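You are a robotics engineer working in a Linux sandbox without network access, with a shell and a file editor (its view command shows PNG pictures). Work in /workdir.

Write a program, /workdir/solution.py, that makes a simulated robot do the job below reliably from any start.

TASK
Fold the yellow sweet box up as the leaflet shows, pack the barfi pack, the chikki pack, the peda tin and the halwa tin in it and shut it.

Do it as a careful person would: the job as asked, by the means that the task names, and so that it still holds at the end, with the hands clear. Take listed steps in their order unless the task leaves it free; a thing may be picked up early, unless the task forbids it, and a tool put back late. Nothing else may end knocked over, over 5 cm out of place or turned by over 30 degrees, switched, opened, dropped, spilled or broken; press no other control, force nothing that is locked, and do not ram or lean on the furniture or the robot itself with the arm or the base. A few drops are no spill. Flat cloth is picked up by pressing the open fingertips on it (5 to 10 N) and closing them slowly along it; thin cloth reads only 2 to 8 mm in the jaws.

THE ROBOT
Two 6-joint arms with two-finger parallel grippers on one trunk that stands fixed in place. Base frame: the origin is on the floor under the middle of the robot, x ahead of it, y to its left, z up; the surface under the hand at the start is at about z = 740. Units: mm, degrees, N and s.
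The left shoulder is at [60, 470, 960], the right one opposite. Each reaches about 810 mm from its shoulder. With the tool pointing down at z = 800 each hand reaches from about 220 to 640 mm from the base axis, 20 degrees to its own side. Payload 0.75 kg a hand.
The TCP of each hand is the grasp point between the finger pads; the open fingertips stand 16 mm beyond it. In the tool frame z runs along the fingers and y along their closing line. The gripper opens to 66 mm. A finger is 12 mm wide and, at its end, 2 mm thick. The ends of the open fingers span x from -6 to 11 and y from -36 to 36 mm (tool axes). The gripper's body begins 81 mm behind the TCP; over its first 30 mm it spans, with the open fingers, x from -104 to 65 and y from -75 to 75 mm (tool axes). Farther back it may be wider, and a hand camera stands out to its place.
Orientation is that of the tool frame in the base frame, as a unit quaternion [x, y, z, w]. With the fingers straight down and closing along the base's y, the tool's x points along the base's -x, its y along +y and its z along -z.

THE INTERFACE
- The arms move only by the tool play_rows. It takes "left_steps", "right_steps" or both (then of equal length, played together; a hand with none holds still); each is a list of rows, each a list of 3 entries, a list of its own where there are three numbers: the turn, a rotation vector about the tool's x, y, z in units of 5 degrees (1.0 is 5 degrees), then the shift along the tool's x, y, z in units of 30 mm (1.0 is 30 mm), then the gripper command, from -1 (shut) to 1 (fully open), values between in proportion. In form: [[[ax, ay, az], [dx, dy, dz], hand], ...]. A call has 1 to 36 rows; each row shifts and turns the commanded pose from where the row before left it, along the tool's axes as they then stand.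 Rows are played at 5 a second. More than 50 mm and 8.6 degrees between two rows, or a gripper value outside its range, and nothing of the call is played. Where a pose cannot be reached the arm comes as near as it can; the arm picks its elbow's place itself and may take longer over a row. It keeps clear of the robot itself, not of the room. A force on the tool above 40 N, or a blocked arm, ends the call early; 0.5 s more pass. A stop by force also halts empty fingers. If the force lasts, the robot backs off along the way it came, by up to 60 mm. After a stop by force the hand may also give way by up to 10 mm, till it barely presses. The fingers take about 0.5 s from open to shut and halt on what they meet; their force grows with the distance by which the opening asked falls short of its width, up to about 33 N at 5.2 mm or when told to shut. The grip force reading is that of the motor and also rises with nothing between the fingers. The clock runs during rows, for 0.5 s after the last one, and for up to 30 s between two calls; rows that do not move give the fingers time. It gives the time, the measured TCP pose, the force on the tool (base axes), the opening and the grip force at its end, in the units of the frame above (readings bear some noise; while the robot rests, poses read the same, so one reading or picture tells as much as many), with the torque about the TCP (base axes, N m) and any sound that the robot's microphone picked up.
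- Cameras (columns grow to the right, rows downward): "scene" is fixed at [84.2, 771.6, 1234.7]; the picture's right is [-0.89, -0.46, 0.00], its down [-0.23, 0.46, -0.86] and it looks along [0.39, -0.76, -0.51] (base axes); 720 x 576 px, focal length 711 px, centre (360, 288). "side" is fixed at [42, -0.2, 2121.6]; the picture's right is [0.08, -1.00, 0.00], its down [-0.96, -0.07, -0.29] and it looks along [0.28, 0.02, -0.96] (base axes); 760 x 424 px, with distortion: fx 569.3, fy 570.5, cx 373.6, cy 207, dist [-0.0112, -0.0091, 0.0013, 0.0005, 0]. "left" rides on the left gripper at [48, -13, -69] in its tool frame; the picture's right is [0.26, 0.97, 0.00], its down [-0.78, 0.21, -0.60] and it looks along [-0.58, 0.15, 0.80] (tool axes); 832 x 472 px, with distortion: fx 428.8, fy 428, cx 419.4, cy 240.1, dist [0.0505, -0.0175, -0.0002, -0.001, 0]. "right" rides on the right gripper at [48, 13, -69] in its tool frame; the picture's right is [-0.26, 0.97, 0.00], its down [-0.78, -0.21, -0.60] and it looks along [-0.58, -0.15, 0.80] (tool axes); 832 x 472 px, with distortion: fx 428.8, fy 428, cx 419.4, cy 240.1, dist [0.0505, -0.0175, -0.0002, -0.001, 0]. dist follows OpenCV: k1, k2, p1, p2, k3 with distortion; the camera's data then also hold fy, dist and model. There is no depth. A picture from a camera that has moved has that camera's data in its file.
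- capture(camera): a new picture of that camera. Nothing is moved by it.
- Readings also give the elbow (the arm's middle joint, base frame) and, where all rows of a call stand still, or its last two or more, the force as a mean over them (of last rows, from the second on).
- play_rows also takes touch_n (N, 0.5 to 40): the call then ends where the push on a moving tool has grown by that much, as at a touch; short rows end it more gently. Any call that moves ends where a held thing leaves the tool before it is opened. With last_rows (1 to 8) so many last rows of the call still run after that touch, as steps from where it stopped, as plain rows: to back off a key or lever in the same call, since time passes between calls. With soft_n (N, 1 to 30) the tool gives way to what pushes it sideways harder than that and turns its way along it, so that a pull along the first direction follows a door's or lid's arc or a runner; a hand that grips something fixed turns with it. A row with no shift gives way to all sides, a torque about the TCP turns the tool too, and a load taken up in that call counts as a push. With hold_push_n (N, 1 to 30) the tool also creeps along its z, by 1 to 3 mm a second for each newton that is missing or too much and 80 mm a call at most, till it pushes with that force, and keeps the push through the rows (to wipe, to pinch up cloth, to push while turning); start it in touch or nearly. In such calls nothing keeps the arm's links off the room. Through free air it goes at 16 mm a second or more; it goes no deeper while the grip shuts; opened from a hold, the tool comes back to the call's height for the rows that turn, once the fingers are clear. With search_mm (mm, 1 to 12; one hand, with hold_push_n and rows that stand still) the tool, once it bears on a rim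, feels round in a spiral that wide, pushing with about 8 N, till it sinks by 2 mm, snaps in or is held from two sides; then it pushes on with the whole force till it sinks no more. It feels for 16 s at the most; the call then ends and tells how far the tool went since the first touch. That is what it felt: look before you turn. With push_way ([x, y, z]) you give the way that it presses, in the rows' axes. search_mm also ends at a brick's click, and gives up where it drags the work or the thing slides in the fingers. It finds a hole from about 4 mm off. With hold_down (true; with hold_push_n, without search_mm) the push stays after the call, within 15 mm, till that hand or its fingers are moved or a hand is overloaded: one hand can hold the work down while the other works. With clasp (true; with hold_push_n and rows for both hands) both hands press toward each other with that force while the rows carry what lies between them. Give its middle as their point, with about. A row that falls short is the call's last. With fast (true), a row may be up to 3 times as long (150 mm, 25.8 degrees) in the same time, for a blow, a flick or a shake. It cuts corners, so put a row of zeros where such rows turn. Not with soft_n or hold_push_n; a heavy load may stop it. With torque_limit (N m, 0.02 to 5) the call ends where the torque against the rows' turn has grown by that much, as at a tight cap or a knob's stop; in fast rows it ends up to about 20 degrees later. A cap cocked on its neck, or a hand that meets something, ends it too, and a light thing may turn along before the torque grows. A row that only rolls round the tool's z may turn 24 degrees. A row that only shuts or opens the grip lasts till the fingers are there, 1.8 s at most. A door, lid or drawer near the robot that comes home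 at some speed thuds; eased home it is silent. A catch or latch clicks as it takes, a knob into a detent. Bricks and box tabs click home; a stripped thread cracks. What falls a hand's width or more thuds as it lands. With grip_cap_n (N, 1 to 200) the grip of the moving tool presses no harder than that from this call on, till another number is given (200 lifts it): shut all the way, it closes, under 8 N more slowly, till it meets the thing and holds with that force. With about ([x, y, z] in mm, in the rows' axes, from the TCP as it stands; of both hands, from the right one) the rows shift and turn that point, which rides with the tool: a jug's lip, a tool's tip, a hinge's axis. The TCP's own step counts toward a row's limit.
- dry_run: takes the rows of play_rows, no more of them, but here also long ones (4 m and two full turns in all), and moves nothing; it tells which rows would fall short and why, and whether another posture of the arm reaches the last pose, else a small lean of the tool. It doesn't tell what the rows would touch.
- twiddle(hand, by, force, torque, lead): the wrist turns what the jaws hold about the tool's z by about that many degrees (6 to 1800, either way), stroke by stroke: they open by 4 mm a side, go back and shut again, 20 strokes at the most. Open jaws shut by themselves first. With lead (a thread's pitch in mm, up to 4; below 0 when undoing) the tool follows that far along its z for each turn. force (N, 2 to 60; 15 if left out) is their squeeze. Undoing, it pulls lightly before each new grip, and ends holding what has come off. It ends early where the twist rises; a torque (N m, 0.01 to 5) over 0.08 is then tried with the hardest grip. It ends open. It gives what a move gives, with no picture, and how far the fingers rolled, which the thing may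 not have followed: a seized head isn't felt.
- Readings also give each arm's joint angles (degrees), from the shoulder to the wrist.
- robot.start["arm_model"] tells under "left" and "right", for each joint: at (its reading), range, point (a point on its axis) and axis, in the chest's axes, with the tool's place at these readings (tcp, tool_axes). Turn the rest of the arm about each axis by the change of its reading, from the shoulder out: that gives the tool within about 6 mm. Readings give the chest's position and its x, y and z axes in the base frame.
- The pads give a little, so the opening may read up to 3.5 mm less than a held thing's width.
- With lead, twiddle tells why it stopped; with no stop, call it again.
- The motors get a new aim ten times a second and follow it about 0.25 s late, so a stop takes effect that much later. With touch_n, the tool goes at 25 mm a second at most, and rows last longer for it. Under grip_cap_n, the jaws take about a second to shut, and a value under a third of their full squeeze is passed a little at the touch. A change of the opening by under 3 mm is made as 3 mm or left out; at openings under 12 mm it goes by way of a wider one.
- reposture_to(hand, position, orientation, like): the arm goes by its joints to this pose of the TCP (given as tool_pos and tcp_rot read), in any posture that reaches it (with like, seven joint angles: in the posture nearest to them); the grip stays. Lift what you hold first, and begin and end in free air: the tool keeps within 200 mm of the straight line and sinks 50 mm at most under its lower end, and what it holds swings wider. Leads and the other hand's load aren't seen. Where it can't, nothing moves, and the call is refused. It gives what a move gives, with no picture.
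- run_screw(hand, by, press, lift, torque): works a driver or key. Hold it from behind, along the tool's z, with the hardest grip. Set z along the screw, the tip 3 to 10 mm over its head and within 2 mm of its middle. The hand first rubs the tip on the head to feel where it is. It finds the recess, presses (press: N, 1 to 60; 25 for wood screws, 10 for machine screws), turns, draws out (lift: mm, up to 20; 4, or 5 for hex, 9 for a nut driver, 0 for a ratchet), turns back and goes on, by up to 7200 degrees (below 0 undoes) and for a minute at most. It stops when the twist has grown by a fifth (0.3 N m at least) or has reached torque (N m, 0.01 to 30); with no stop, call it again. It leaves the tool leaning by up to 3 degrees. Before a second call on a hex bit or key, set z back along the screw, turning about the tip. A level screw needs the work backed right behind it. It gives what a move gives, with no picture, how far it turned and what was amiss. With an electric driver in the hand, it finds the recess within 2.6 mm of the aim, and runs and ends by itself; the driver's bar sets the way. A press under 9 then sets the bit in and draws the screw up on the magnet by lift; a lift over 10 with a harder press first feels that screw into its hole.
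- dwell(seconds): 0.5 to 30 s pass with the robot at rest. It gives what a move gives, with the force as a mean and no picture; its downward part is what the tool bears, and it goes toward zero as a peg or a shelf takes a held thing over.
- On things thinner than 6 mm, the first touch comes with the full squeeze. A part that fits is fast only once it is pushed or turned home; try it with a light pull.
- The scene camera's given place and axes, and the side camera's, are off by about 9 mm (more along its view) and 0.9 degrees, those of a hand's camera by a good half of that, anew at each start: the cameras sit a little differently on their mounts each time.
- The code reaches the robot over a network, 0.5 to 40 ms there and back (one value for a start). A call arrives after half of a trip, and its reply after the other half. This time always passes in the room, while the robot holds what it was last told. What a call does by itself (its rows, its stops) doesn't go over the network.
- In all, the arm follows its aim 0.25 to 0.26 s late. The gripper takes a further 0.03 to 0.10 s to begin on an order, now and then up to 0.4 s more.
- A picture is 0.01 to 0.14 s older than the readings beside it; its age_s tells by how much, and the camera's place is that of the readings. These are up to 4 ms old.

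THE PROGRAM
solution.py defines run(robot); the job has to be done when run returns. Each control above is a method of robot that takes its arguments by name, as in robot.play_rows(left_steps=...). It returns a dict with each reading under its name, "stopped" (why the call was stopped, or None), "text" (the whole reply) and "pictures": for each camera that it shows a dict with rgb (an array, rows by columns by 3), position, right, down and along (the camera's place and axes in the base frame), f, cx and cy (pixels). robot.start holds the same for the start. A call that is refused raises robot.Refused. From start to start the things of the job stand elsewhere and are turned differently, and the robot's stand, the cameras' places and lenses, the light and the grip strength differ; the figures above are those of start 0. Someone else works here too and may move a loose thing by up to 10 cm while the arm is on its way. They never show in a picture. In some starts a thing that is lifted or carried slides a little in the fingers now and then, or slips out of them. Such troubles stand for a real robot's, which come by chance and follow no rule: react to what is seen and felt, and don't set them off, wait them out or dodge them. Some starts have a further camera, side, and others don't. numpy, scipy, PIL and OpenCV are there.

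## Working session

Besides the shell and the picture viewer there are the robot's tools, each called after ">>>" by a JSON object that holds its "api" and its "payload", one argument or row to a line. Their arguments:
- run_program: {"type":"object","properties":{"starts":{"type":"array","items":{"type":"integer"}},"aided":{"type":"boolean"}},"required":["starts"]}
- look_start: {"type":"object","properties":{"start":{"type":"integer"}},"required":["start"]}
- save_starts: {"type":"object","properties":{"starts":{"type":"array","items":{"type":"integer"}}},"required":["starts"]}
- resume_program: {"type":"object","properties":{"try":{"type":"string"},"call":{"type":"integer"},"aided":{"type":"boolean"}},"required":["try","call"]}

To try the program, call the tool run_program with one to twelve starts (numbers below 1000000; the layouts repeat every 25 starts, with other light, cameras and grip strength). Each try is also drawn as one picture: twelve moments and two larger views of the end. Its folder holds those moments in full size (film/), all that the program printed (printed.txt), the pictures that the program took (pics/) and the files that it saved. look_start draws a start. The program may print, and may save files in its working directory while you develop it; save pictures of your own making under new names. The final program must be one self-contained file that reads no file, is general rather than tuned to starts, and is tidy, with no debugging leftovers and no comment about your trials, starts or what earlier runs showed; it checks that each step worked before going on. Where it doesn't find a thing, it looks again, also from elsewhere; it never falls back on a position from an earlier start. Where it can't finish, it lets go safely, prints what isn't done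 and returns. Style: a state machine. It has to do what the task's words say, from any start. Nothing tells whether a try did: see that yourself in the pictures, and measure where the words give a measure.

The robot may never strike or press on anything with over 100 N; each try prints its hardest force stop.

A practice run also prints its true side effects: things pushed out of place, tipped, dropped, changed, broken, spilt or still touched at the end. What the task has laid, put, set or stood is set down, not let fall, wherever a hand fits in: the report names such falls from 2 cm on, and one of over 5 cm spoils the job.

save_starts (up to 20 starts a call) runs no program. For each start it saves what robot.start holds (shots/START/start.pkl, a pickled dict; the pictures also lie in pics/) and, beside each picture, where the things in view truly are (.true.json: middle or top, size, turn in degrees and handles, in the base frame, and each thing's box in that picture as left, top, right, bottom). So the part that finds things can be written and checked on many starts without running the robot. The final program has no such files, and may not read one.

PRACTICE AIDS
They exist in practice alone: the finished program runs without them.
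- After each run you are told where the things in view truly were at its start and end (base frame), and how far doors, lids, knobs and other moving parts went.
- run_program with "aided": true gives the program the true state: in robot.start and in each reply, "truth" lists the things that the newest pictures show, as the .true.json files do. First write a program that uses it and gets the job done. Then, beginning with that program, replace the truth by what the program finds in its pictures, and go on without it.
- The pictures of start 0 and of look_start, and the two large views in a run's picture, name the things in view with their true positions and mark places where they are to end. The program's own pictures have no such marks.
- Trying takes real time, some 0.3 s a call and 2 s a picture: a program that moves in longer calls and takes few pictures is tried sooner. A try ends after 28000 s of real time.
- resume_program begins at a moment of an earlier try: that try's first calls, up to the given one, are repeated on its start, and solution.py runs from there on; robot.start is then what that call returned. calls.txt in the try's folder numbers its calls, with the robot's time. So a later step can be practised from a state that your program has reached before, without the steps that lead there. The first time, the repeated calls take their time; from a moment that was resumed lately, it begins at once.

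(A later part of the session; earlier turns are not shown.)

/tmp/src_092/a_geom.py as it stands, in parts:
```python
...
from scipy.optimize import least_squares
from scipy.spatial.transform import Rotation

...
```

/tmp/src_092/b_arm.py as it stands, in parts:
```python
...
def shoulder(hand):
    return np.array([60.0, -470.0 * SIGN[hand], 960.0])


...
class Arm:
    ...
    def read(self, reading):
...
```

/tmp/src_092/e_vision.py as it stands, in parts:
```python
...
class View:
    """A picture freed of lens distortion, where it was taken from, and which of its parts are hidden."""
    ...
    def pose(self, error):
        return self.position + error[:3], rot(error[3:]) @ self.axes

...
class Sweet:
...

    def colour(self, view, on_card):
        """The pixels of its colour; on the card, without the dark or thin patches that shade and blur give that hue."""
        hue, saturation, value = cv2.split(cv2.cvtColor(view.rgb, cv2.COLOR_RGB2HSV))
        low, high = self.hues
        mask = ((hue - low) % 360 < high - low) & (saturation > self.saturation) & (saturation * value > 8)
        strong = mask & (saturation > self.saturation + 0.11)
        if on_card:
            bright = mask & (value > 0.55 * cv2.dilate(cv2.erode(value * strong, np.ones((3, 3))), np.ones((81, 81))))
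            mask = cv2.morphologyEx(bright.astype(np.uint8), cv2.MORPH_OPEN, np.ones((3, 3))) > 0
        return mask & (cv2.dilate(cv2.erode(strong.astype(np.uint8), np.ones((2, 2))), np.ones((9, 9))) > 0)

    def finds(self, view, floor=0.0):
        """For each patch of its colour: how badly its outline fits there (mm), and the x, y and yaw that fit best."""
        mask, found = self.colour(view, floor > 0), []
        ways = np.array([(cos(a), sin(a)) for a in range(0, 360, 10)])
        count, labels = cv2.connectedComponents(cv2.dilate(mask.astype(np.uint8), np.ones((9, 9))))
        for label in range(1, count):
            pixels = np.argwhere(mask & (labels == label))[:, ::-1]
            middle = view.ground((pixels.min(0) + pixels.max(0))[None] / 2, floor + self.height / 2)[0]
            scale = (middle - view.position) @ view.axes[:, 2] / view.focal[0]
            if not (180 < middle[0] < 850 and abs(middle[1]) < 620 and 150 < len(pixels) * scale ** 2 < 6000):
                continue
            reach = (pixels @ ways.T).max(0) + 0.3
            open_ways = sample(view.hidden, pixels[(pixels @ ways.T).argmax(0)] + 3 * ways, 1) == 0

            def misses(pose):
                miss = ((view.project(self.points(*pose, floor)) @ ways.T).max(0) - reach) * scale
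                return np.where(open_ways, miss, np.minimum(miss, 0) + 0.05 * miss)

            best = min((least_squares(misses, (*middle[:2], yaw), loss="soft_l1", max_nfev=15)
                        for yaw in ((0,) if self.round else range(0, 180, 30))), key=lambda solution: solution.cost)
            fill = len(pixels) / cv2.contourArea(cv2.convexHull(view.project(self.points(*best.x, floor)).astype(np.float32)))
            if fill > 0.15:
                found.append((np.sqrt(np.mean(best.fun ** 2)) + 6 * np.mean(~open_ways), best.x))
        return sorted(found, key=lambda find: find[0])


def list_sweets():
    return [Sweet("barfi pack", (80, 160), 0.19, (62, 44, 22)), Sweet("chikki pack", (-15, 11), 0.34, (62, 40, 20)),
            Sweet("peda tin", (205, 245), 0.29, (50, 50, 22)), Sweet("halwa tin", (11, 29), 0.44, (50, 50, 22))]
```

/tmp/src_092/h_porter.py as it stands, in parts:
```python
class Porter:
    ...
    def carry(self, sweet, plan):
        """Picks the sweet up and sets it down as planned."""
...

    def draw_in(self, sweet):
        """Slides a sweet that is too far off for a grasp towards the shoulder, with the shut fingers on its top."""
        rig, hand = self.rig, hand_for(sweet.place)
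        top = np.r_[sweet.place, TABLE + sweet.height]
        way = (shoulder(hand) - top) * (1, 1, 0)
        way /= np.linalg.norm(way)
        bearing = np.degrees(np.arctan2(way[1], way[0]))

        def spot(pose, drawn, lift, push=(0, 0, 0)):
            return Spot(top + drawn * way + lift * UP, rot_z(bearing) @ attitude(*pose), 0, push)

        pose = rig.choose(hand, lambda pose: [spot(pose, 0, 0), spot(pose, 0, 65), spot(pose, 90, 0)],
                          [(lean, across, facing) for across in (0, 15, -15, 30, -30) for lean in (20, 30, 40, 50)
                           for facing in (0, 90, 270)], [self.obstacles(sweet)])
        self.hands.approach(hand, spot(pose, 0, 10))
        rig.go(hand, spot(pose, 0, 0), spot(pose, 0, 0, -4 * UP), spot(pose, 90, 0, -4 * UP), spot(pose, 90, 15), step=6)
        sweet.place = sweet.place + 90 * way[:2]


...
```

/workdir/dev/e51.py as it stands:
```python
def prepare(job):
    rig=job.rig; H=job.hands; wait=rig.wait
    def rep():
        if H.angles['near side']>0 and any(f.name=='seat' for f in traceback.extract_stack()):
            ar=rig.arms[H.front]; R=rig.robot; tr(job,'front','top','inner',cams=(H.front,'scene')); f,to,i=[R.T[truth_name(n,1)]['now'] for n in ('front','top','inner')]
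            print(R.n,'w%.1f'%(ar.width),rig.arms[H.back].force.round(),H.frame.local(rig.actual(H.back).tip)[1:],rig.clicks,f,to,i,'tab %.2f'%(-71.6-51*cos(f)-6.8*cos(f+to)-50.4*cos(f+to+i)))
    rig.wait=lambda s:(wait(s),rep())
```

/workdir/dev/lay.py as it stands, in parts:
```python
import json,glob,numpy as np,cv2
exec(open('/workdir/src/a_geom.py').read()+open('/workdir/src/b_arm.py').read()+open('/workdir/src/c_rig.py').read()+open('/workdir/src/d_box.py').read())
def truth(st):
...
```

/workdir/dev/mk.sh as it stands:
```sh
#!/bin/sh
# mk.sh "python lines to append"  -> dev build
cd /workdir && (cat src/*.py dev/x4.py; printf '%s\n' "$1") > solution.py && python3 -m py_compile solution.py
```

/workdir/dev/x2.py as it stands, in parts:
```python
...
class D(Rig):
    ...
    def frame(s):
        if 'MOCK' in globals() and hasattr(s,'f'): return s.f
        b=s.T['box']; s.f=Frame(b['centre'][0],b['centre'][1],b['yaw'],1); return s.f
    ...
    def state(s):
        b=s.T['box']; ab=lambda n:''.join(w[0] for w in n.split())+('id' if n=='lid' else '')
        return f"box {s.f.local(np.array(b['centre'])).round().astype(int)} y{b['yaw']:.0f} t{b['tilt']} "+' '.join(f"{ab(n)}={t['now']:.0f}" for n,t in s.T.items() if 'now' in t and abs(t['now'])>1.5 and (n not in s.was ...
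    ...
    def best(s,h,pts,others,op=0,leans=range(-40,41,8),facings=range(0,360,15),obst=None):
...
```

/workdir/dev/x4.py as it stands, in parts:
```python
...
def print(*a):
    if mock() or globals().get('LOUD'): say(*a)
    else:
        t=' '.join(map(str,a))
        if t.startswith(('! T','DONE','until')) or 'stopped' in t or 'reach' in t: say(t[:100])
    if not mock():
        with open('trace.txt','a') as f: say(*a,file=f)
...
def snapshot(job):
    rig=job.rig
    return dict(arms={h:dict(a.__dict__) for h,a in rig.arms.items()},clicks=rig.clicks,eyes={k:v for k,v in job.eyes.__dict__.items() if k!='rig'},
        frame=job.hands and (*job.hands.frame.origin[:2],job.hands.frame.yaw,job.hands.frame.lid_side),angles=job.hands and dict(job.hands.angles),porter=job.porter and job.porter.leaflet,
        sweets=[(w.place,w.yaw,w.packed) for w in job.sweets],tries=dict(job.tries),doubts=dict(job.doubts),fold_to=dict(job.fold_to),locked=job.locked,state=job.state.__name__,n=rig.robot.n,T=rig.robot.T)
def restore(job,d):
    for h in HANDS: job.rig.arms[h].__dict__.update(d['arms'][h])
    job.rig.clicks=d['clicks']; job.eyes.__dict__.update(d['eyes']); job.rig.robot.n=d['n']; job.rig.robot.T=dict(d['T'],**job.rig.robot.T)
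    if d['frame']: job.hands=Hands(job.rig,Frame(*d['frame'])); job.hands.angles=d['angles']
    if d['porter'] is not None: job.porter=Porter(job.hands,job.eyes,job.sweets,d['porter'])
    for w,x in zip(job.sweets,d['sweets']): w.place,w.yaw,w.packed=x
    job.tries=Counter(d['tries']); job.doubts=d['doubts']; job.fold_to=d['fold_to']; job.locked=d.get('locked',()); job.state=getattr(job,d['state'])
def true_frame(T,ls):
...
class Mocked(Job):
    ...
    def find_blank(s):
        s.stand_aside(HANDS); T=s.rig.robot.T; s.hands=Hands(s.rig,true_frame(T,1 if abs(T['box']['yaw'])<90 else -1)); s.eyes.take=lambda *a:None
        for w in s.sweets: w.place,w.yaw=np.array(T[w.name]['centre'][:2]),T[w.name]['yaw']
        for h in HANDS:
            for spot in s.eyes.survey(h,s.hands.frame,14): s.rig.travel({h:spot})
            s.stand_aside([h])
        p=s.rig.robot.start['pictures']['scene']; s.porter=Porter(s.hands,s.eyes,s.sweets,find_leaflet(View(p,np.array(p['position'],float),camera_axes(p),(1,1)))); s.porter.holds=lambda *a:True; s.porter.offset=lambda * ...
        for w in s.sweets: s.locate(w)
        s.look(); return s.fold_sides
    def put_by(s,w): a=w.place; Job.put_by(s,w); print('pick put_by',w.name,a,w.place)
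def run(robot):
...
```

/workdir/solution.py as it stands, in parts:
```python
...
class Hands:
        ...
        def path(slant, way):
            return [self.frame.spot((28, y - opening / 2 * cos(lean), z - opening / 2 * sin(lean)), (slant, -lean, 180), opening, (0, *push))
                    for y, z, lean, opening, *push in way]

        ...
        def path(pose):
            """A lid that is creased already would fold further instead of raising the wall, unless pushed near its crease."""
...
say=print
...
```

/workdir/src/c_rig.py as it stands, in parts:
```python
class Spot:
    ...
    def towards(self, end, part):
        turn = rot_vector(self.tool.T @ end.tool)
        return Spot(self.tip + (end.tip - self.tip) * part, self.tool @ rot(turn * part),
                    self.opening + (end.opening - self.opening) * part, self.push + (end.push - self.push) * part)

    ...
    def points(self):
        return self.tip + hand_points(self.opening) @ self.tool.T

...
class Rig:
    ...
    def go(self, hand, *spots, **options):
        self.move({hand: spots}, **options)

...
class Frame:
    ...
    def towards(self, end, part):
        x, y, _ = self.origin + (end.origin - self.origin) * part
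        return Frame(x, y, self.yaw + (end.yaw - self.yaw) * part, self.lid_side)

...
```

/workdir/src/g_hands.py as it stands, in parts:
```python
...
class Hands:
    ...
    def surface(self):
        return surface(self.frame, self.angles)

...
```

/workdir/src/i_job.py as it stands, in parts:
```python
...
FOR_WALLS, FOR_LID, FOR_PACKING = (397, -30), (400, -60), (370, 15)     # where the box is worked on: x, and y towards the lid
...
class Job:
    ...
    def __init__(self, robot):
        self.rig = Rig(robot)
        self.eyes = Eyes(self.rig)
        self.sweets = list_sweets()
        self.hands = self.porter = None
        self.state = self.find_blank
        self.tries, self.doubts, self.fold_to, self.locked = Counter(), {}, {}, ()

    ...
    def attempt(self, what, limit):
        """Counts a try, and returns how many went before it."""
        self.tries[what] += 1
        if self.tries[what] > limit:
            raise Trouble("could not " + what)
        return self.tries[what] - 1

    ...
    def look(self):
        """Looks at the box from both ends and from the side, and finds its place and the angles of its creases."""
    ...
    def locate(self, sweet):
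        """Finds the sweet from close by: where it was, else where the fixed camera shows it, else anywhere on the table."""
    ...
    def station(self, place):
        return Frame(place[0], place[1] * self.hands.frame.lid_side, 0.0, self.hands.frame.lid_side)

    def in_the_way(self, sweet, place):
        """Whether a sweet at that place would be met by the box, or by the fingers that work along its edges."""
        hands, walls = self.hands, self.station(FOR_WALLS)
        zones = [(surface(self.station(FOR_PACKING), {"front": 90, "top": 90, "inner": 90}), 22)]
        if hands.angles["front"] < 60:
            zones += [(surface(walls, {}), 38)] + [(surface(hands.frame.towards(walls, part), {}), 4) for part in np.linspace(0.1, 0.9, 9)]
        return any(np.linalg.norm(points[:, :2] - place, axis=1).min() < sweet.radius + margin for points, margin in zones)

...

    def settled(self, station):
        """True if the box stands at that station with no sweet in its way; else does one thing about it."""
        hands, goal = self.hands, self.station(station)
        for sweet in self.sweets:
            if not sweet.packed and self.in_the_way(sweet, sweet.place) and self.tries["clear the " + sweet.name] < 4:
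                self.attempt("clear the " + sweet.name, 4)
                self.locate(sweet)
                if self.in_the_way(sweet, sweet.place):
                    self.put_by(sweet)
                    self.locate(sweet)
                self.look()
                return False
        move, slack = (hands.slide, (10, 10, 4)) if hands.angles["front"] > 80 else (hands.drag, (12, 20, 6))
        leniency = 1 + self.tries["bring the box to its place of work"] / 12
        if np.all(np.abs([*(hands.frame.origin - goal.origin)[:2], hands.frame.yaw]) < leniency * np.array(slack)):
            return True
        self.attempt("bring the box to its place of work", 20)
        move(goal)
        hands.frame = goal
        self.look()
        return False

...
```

```bash
cd /workdir; python3 - <<'E'
s=open('src/i_job.py').read()
a=s.index('    def in_the_way(self'); b=s.index('    def settled(self')
s=s[:a]+'''    def intrusions(self, sweet, places):
        """How far the sweet, at each of these places, would reach into the room that the box and the fingers along its edges need."""
        hands, walls, rolled = self.hands, self.station(FOR_WALLS), {"front": 90, "top": 90, "inner": 90}
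        zones = [(surface(self.station(FOR_PACKING), {**rolled, "near wing": 90, "far wing": 90, "flap": 55}), 15)]
        if hands.angles["flap"] < 48:
            zones += [(surface(self.station(FOR_LID), rolled), 38)]
        if hands.angles["front"] < 60:
            zones += [(surface(walls, {"lid": 90}), 38), (surface(walls, {}), 15)]
            zones += [(surface(hands.frame.towards(walls, part), {}), 4) for part in np.linspace(0.1, 0.9, 9)]
        return np.max([sweet.radius + margin - cdist(places, points[:, :2]).min(1) for points, margin in zones], axis=0)

    def in_the_way(self, sweet):
        return not sweet.packed and self.intrusions(sweet, [sweet.place])[0] > 0

    def put_by(self, sweet):
        """Takes the sweet to a free place beside the work, no further out than the table is known to go."""
        side = np.sign(sweet.place[1])
        places = np.array([(x, side * y) for x in range(290, 560, 15) for y in np.arange(self.table_ends[side], 245, -12)])
        places = places[cdist(places, [each.place for each in self.sweets if each is not sweet]).min(1) > 85]
        costs = 30 * np.maximum(self.intrusions(sweet, places) + 8, 0) + cdist(places, [sweet.place, (440, 330 * side)]).sum(1)
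        goals = []
        for place in places[np.argsort(costs)[:40]]:
            if len(goals) < 3 and all(np.linalg.norm(place - goal) > 40 for goal, _ in goals):
                goals.append((place, None))
        leans = [(0, 0)] + [(along, across) for lean in (8, 16, 24, 32) for along in (lean, -lean) for across in (0, 6, -6)]
        plan = self.porter.plan(sweet, goals, leans, 0.0)
        if plan:
            self.porter.carry(sweet, plan)
        else:
            self.porter.draw_in(sweet, self.table_ends[side])

'''+s[b:]
s=s.replace('''            if not sweet.packed and self.in_the_way(sweet, sweet.place) and self.tries["clear the " + sweet.name] < 4:
                self.attempt("clear the " + sweet.name, 4)
                self.locate(sweet)
                if self.in_the_way(sweet, sweet.place):''','''            if self.in_the_way(sweet) and self.tries["clear the " + sweet.name] < 3:
                self.attempt("clear the " + sweet.name, 3)
                self.locate(sweet)
                if self.in_the_way(sweet):''')
s=s.replace('''                self.locate(sweet)
        self.look()
        return self.fold_sides
''','''                self.locate(sweet)
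        self.table_ends = {side: max(350, *(side * sweet.place[1] for sweet in self.sweets)) for side in (-1, 1)}
        self.look()
        return self.fold_sides
''')
s=s.replace("        self.hands = self.porter = None\n","        self.hands = self.porter = self.table_ends = None\n")
open('src/i_job.py','w').write(s)
s=open('src/a_geom.py').read()
s=s.replace("from scipy.spatial.transform","from scipy.spatial.distance import cdist\nfrom scipy.spatial.transform")
open('src/a_geom.py','w').write(s)
s=open('src/h_porter.py').read()
s=s.replace('''    def draw_in(self, sweet):''','''    def draw_in(self, sweet, table_end):''')
s=s.replace('''        way = (shoulder(hand) - top) * (1, 1, 0)
''','''        way = (np.clip(shoulder(hand), -table_end, table_end) - top) * (1, 1, 0)
''')
open('src/h_porter.py','w').write(s)
s=open('dev/x4.py').read()
s=s.replace("        for w in s.sweets: s.locate(w)\n        s.look(); return s.fold_sides","        return s.view_sweets")
s=s.replace("locked=job.locked,","locked=job.locked,table_ends=job.table_ends,").replace("job.locked=d.get('locked',());","job.locked=d.get('locked',()); job.table_ends=d.get('table_ends',{-1:350,1:350});")
s=s.replace("print('pick put_by',w.name,a,w.place)","print('pick put_by',s.state.__name__,w.name,a,w.place,'intr',s.intrusions(w,[a,w.place]))")
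open('dev/x4.py','w').write(s)
E
sh dev/mk.sh ""; time (for n in 10 9 16; do echo "== $n"; python3 dev/mock.py $n 2>&1 | cut -c1-160; done)
```

```text
== 10
pick put_by fold_sides halwa tin [334. 274.] [410. 350.] intr [ 35.6 -15.2]
DONE 398 t=0 {'bring the box to its place of work': 3}
== 9
pick put_by fold_sides peda tin [435. 243.] [455. 338.] intr [56.9 -9.9]
DONE 402 t=0 {'bring the box to its place of work': 3}
== 16
pick put_by fold_sides peda tin [421. 297.] [455. 338.] intr [37.1 -9.9]
DONE 401 t=0 {'bring the box to its place of work': 3}
real	0m33.440s
user	0m33.843s
sys	0m0.167s
```

```bash
cd /workdir; (for n in 0 1 2 3 4 5 6 7 8 11 12; do echo "== $n"; python3 dev/mock.py $n 2>&1 | cut -c1-160; done > /tmp/m1.txt &) ; for n in 13 14 15 17 18 19 20 21 22 23 24; do echo "== $n"; python3 dev/mock.py $n 2>&1 | cut -c1-160; done > /tmp/m2.txt; sleep 8; cat /tmp/m1.txt /tmp/m2.txt | grep -v "^DONE"
```

```text
== 0
pick put_by pack peda tin [728. 275.] [639.3 290. ] intr [-233.5 -153.1]
== 1
pick put_by fold_sides peda tin [383. 247.] [395. 278.] intr [23.1 -8.4]
== 2
pick put_by pack chikki pack [ 691. -195.] [ 545. -254.] intr [-165.1 -100.6]
== 3
== 4
== 5
pick put_by fold_sides halwa tin [342. 288.] [425. 344.] intr [36.5 -9.3]
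== 6
pick put_by fold_sides halwa tin [334. 253.] [455. 338.] intr [46.7 -9.9]
== 7
pick put_by fold_sides peda tin [383. 248.] [455. 338.] intr [52.8 -9.9]
pick put_by fold_sides halwa tin [255. 262.] [365. 350.] intr [  2.1 -15.2]
== 8
== 11
pick put_by pack halwa tin [659. 149.] [500. 290.] intr [-121.4  -16.3]
== 12
pick put_by fold_sides halwa tin [276. 226.] [380. 350.] intr [ 23.1 -15.4]
== 13
pick put_by fold_sides chikki pack [ 358. -345.] [ 395. -366.] intr [  1.5 -19.3]
== 14
== 15
pick put_by fold_sides peda tin [269. 257.] [410. 352.] intr [ 16.  -17.2]
== 17
pick put_by fold_sides barfi pack [ 412. -322.] [ 455. -352.] intr [25.6 -9.4]
pick put_by pack chikki pack [ 653. -400.] [ 470. -340.] intr [-191.3   -8.5]
== 18
== 19
pick put_by fold_sides halwa tin [378. 230.] [410. 290.] intr [ 40.7 -18.7]
== 20
== 21
pick put_by fold_sides peda tin [336. 309.] [350. 350.] intr [ 25.2 -15.3]
== 22
== 23
pick put_by fold_sides peda tin [483. 292.] [470. 326.] intr [  4.5 -10.7]
pick put_by fold_sides halwa tin [294. 324.] [380. 350.] intr [  6.7 -15.4]
== 24
pick put_by fold_sides halwa tin [282. 283.] [305. 346.] intr [ 23.5 -11.4]
```

```bash
cd /workdir; ls dev; cat dev/scan2.py | head -40
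```

```text
ag.py
base0.py
cam0.py
e0.py
e1.py
e10.py
e11.py
e12.py
e13.py
e14.py
e15.py
e16.py
e17.py
e18.py
e19.py
e2.py
e20.py
e21.py
e22.py
e23.py
e24.py
e25.py
e26.py
e27.py
e28.py
e29.py
e3.py
e30.py
e31.py
e4.py
e40.py
e41.py
e42.py
e43.py
e44.py
e45.py
e46.py
e47.py
e48.py
e49.py
e5.py
e50.py
e51.py
e6.py
e7.py
e8.py
e9.py
fit0.py
g.py
jfit.py
k0.py
kin.py
lay.py
lib.py
lk.py
mk.sh
mock.py
mont.py
ov.py
p1.py
p2.py
r2.py
r3.py
r4.py
r5.py
r6.py
reach.py
scan.py
scan2.py
t5.py
tab.py
truth.py
x2.py
x3.py
x4.py
x_motion.py
"""scan2.py phase "[(x,y,yaw),..]": least margins per step"""
import sys,os,traceback; sys.path.insert(0,'/workdir/dev'); from mock import *
os.chdir('/tmp'); G={}; exec(open('/workdir/solution.py').read().split("\nRESUME=")[0],G); G['MOCK']=True
globals().update({k:v for k,v in G.items() if k not in('__name__','mock')})
W={}
def pl(s,steps,free=False,**o):
    mg=d=xm=zm=1e9
    for i in range(max(len(p) for p in steps.values())):
        T={}
        for h,a in s.arms.items():
            q,op,_=steps[h][min(i,len(steps[h])-1)] if h in steps else (a.aim,a.opening,0)
            T[h]=Spot(*a.tip(q),op); mg=min(mg,joint_room(q))
        if i%2==0:
          for h,g in (HANDS,HANDS[::-1]):
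            X=T[h].points(); d=min(d,T[g].distance(X)); xm=min(xm,X[:,0].min()-172); zm=min(zm,X[48:,2].min()-748)
    n=(['-']+[f.name for f in traceback.extract_stack() if f.name in('prise','hold','fold','brace','fold_ear','roll','seat','raise_lid','shut','look','slide','drag')])[-1]
    if n=='prise': n+=str(len([k for k in G['JOB'].tries if k.startswith('prise')]))+traceback.extract_stack()[-2].name[:2]
    for k,v in (('j',mg),('h',d-5),('x',xm),('z',zm)): W[n+'.'+k]=min(W.get(n+'.'+k,1e9),v)
    G['_play'](s,steps,False,**o)
    for h in steps: s.arms[h].q=s.arms[h].aim.copy(); s.arms[h].width=max(9,s.arms[h].opening)
    s.clicks=2
Rig.play=pl
ph=sys.argv[1]
for x,y,yaw in eval(sys.argv[2]):
    W.clear(); job=G['JOB']=Mocked(Proxy(Mock(4,G))); job.eyes.take=lambda *a:None; job.settled=lambda st:True
    job.hands=Hands(job.rig,Frame(x,y,yaw,1)); job.stand_aside(HANDS)
    A=job.hands.angles
    if ph!='walls': A.update({n:90. for n in CREASES if n.endswith(('side','ear')) or n in('front','top','inner')})
    if ph=='pack': A.update({'near wing':95,'far wing':95,'flap':60}); job.pack=job.shut
    job.state,end={'walls':(job.fold_sides,'fold_wings'),'lid':(job.fold_wings,'raise_lid'),'pack':(job.raise_lid,None)}[ph]
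    while job.state and job.state.__name__!=end: job.state=job.state()
    print(x,y,yaw,' '.join('%s%.0f'%(k,v) for k,v in W.items() if v<3))
```

```bash
cd /workdir; python3 - <<'E'
s=open('src/e_vision.py').read()
s=s.replace('''    def colour(self, view, on_card):''','''    def colour(self, view, on_card, purity):''')
s=s.replace('''        mask = ((hue - low) % 360 < high - low) & (saturation > self.saturation) & (saturation * value > 8)
        strong = mask & (saturation > self.saturation + 0.11)
''','''        mask = ((hue - low) % 360 < high - low) & (saturation > purity) & (saturation * value > 8)
        strong = mask & (saturation > max(self.saturation + 0.11, purity + 0.03))
''')
s=s.replace('''    def finds(self, view, floor=0.0):
        """For each patch of its colour: how badly its outline fits there (mm), and the x, y and yaw that fit best."""
        mask, found = self.colour(view, floor > 0), []
''','''    def finds(self, view, floor=0.0):
        """Where it may be, best first. If nothing fits well, wood of a like hue may lie behind it: only purer colour counts then."""
        found = []
        for more in (0, 0.14, 0.28):
            found += self.fits(view, self.colour(view, floor > 0, self.saturation + more), floor)
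            if floor or min((miss for miss, _ in found), default=np.inf) < 3:
                break
        return sorted(found, key=lambda find: find[0])

    def fits(self, view, mask, floor):
        """For each patch of the mask: how badly its outline fits there (mm), and the x, y and yaw that fit best."""
        found = []
''')
s=s.replace('''best.x))
        return sorted(found, key=lambda find: find[0])
''','''best.x))
        return found
''')
open('src/e_vision.py','w').write(s)
E
sh dev/mk.sh ""; cat > dev/peers.py <<'E'
import sys,pickle,glob
sys.path.insert(0,'/workdir')
from solution import *
def mkview(raw):
    p,pos,ax,doubt,hid=raw; v=View(dict(p,rgb=cv2.imdecode(p['rgb'],1)),pos,ax,doubt); v.hidden=np.unpackbits(hid)[:v.hidden.size].reshape(v.hidden.shape); return v
if __name__=='__main__':
  for f in sorted(sum((glob.glob(a) for a in sys.argv[1:]),[])):
    d=pickle.load(open(f,'rb')); v=mkview(d['view']); w=[w for w in list_sweets() if w.name==d['name']][0]; t=d['T'].get(w.name)
    if not t: continue
    fl=3.0*(t['centre'][2]-740>w.height/2+1.5)
    a=sorted(w.fits(v,w.colour(v,fl>0,w.saturation),fl),key=lambda x:x[0]); b=w.finds(v,fl)
    if not a or a[0][0]>=3: say(f[5:],w.name[:5],*['%.1f:%s'%(m,x[:2]-t['centre'][:2]) for m,x in a[:1]],'->',*['%.1f:%s'%(m,x[:2]-t['centre'][:2]) for m,x in b[:2]])
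E
python3 dev/peers.py 'runs/092*/peer*.pkl' 'runs/08[34]*/peer*.pkl' | head -70
```

```text
083_start0/peer500.pkl peda  3.7:[  1.9 -15. ] -> 3.7:[  1.9 -15. ] 3.8:[  1.9 -15.1]
083_start0/peer515.pkl peda  3.5:[  2.8 -19.5] -> 3.5:[  2.8 -19.5] 3.6:[  2.8 -19.6]
083_start0/peer530.pkl peda  3.7:[  1.3 -11.7] -> 3.7:[  1.3 -11.7] 3.8:[  1.3 -11.6]
083_start2/peer495.pkl barfi ->
083_start2/peer566.pkl chikk 5.7:[-4.2  6.3] -> 5.7:[-4.2  6.3] 6.3:[-4.7  6. ]
084_start6/peer087.pkl peda  ->
084_start8/peer081.pkl halwa 11.6:[-217.  -561.1] -> 11.6:[-217.  -561.1]
084_start8/peer083.pkl halwa ->
084_start8/peer085.pkl halwa 24.6:[-213.2 -396.4] -> 24.6:[-213.2 -396.4]
084_start8/peer535.pkl peda  3.7:[ 1.1 13.2] -> 3.7:[ 1.1 13.2] 3.9:[ 1.4 13.4]
092_start10/peer098.pkl halwa 32.7:[-131.1  -29.6] -> 1.1:[2.8 1.5] 32.2:[-130.7  -30.3]
092_start10/peer103.pkl halwa 33.3:[-131.1  -31.1] -> 1.1:[3.1 0.8] 32.9:[-130.7  -31.9]
092_start10/peer105.pkl halwa 63.0:[-125.9 -469.5] -> 55.2:[-130.6 -468.8] 63.0:[-125.9 -469.5]
092_start10/peer108.pkl halwa 44.5:[-144.7  -74.5] -> 2.3:[ 2.1 -0.5] 43.3:[-144.4  -77.9]
092_start10/peer111.pkl halwa 28.6:[19.9  5.3] -> 4.4:[236.5 188.3] 5.4:[9.1 4. ]
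092_start10/peer113.pkl halwa 55.5:[-148.3 -699.5] -> 55.5:[-148.3 -699.5]
092_start10/peer115.pkl halwa ->
092_start10/peer118.pkl halwa 16.1:[-139.   -76.5] -> 14.2:[-138.9  -75.1] 16.1:[-139.   -76.5]
092_start10/peer121.pkl halwa 51.4:[312.9  76. ] -> 3.7:[385.4  42.7] 26.0:[313.4  76. ]
092_start10/peer123.pkl halwa 52.8:[-146.6 -467.1] -> 14.0:[-139.5 -449.9] 52.8:[-146.6 -467.1]
092_start10/peer125.pkl halwa ->
092_start11/peer555.pkl halwa ->
092_start11/peer571.pkl halwa 4.7:[-5.6 -6. ] -> 4.7:[-5.6 -6. ] 4.9:[-5.9 -6. ]
092_start12/peer071.pkl barfi ->
092_start12/peer076.pkl barfi ->
092_start12/peer078.pkl barfi ->
092_start12/peer080.pkl barfi ->
092_start12/peer083.pkl barfi ->
092_start12/peer092.pkl chikk ->
092_start12/peer094.pkl chikk ->
092_start12/peer097.pkl chikk 3.6:[  91.2 1011.7] -> 3.6:[  91.2 1011.7] 3.7:[  90.6 1011.5]
092_start12/peer099.pkl chikk ->
092_start12/peer101.pkl chikk 4.7:[-3.5  2.1] -> 4.7:[-3.5  2.1] 4.9:[-2.5  2.9]
```

```bash
cd /workdir; grep -n "peer\|==" runs/092_start12/trace.txt | head -24 | cut -c1-150;  grep "peer" runs/084_start8/trace.txt | head -12 | cut -c1-150
```

```text
1:4 == calibrate t=8
2:68 == find_sweets t=175
3:69 == view_sweets t=175
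4:71 peer barfi [ 727. -549.]
5:76 peer barfi [ 726. -546.]
6:78 peer barfi [393. -96.]
7:80 peer barfi [340. 380.]
8:83 peer barfi [560. 380.]
9:85 peer barfi [ 340. -380.] 0.6:[ 503. -296.   12.] e [-4.4  2.5] -2 z 11.0 t 0
10:87 peer barfi [ 503. -296.] 0.4:[ 503. -296.   14.] e [-3.7  1.7] 0 z 11.0 t 0
11:92 peer chikk [393. -96.]
12:94 peer chikk [340. 380.]
13:97 peer chikk [560. 380.] 3.6:[585. 567.  85.] e [  91.2 1011.7] -3 z 10.0 t 0
14:99 peer chikk [585. 567.]
15:101 peer chikk [ 340. -380.] 4.7:[ 490. -443.   87.] e [-3.5  2.1] -1 z 10.0 t 0
16:103 peer chikk [ 490. -443.] 0.7:[ 491. -443.   88.] e [-3.3  1.7] 0 z 10.0 t 0
17:106 peer peda  [463. 344.] 0.4:[465. 343.   3.] e [-2.8 -2.7]  z 11.0 t 0
18:108 peer halwa [272. 227.] 0.8:[272. 226.  12.] e [-3.9 -0.2]  z 11.0 t 0
20:113 == fold_sides t=285
21:115 peer peda  [465. 343.] 0.4:[465. 343.   2.] e [-3.4 -2.5]  z 11.0 t 0
23:128 peer peda  [475. 350.] 0.5:[476. 349.   3.] e [-3.  -3.7]  z 11.0 t 0
25:135 peer halwa [272. 226.] 0.8:[272. 225.  -9.] e [-4.  -0.8]  z 11.0 t 0
27:148 peer halwa [350. 370.] 0.8:[350. 370.  16.] e [-2.1 -2.1]  z 11.0 t 0
35:242 == fold_ears t=590
72 peer barfi [ 488. -391.] 0.4:[ 489. -393.   82.] e [0.  7.6] 1 z 11.0 t 0
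74 peer chikk [ 598. -320.] 0.5:[ 598. -321.   41.] e [-1.6  9.2] 1 z 10.0 t 0
76 peer peda  [639. 300.] 0.4:[640. 307.   6.] e [-9.4  5.5]  z 11.0 t 0
81 peer halwa [ 252. -232.] 11.6:[ 255. -215.  -11.] e [-217.  -561.1]  z 11.0 t 0
83 peer halwa [ 247. -389.]
85 peer halwa [419. -63.] 24.6:[259. -50.  -1.] e [-213.2 -396.4]  z 11.0 t 0
87 peer halwa [340. 380.] 2.4:[465. 353.  -0.] e [-7.3  6.7]  z 11.0 t 0
89 peer halwa [465. 353.] 0.6:[465. 352.   3.] e [-7.4  6.1]  z 11.0 t 0
462 peer barfi [ 489. -393.] 0.4:[ 489. -393.   82.] e [0.2 7.5] 1 z 11.0 t 0
483 peer barfi [406. -11.] 1.6:[406. -10.  -0.] e [-4.5  6.2] 1 z 14.0 t 0
487 peer chikk [ 598. -321.] 0.6:[ 598. -321.   41.] e [-2.4  8.7] 1 z 10.0 t 0
502 peer chikk [ 598. -321.] 2.1:[ 632. -248.   44.] e [-2.1  8.5] 1 z 10.0 t 0
```

```bash
cd /workdir; python3 - <<'E'
s=open('src/e_vision.py').read()
s=s.replace('''                break
        return sorted(found, key=lambda find: find[0])
''','''                break
        found.sort(key=lambda find: find[0])
        return [find for k, find in enumerate(found) if all(np.linalg.norm(find[1][:2] - pose[:2]) > 15 for _, pose in found[:k])]
''')
open('src/e_vision.py','w').write(s)
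E
sh dev/mk.sh "$(cat dev/e51.py | sed 's/rig=job.rig; H=job.hands; wait/rig=job.rig; wait/; s/    def rep():/    def rep():\n        H=job.hands/')"; tail -9 solution.py
```

```text
    job.state=exp
def prepare(job):
    rig=job.rig; wait=rig.wait
    def rep():
        H=job.hands
        if H.angles['near side']>0 and any(f.name=='seat' for f in traceback.extract_stack()):
            ar=rig.arms[H.front]; R=rig.robot; tr(job,'front','top','inner',cams=(H.front,'scene')); f,to,i=[R.T[truth_name(n,1)]['now'] for n in ('front','top','inner')]
            print(R.n,'w%.1f'%(ar.width),rig.arms[H.back].force.round(),H.frame.local(rig.actual(H.back).tip)[1:],rig.clicks,f,to,i,'tab %.2f'%(-71.6-51*cos(f)-6.8*cos(f+to)-50.4*cos(f+to+i)))
    rig.wait=lambda s:(wait(s),rep())
```

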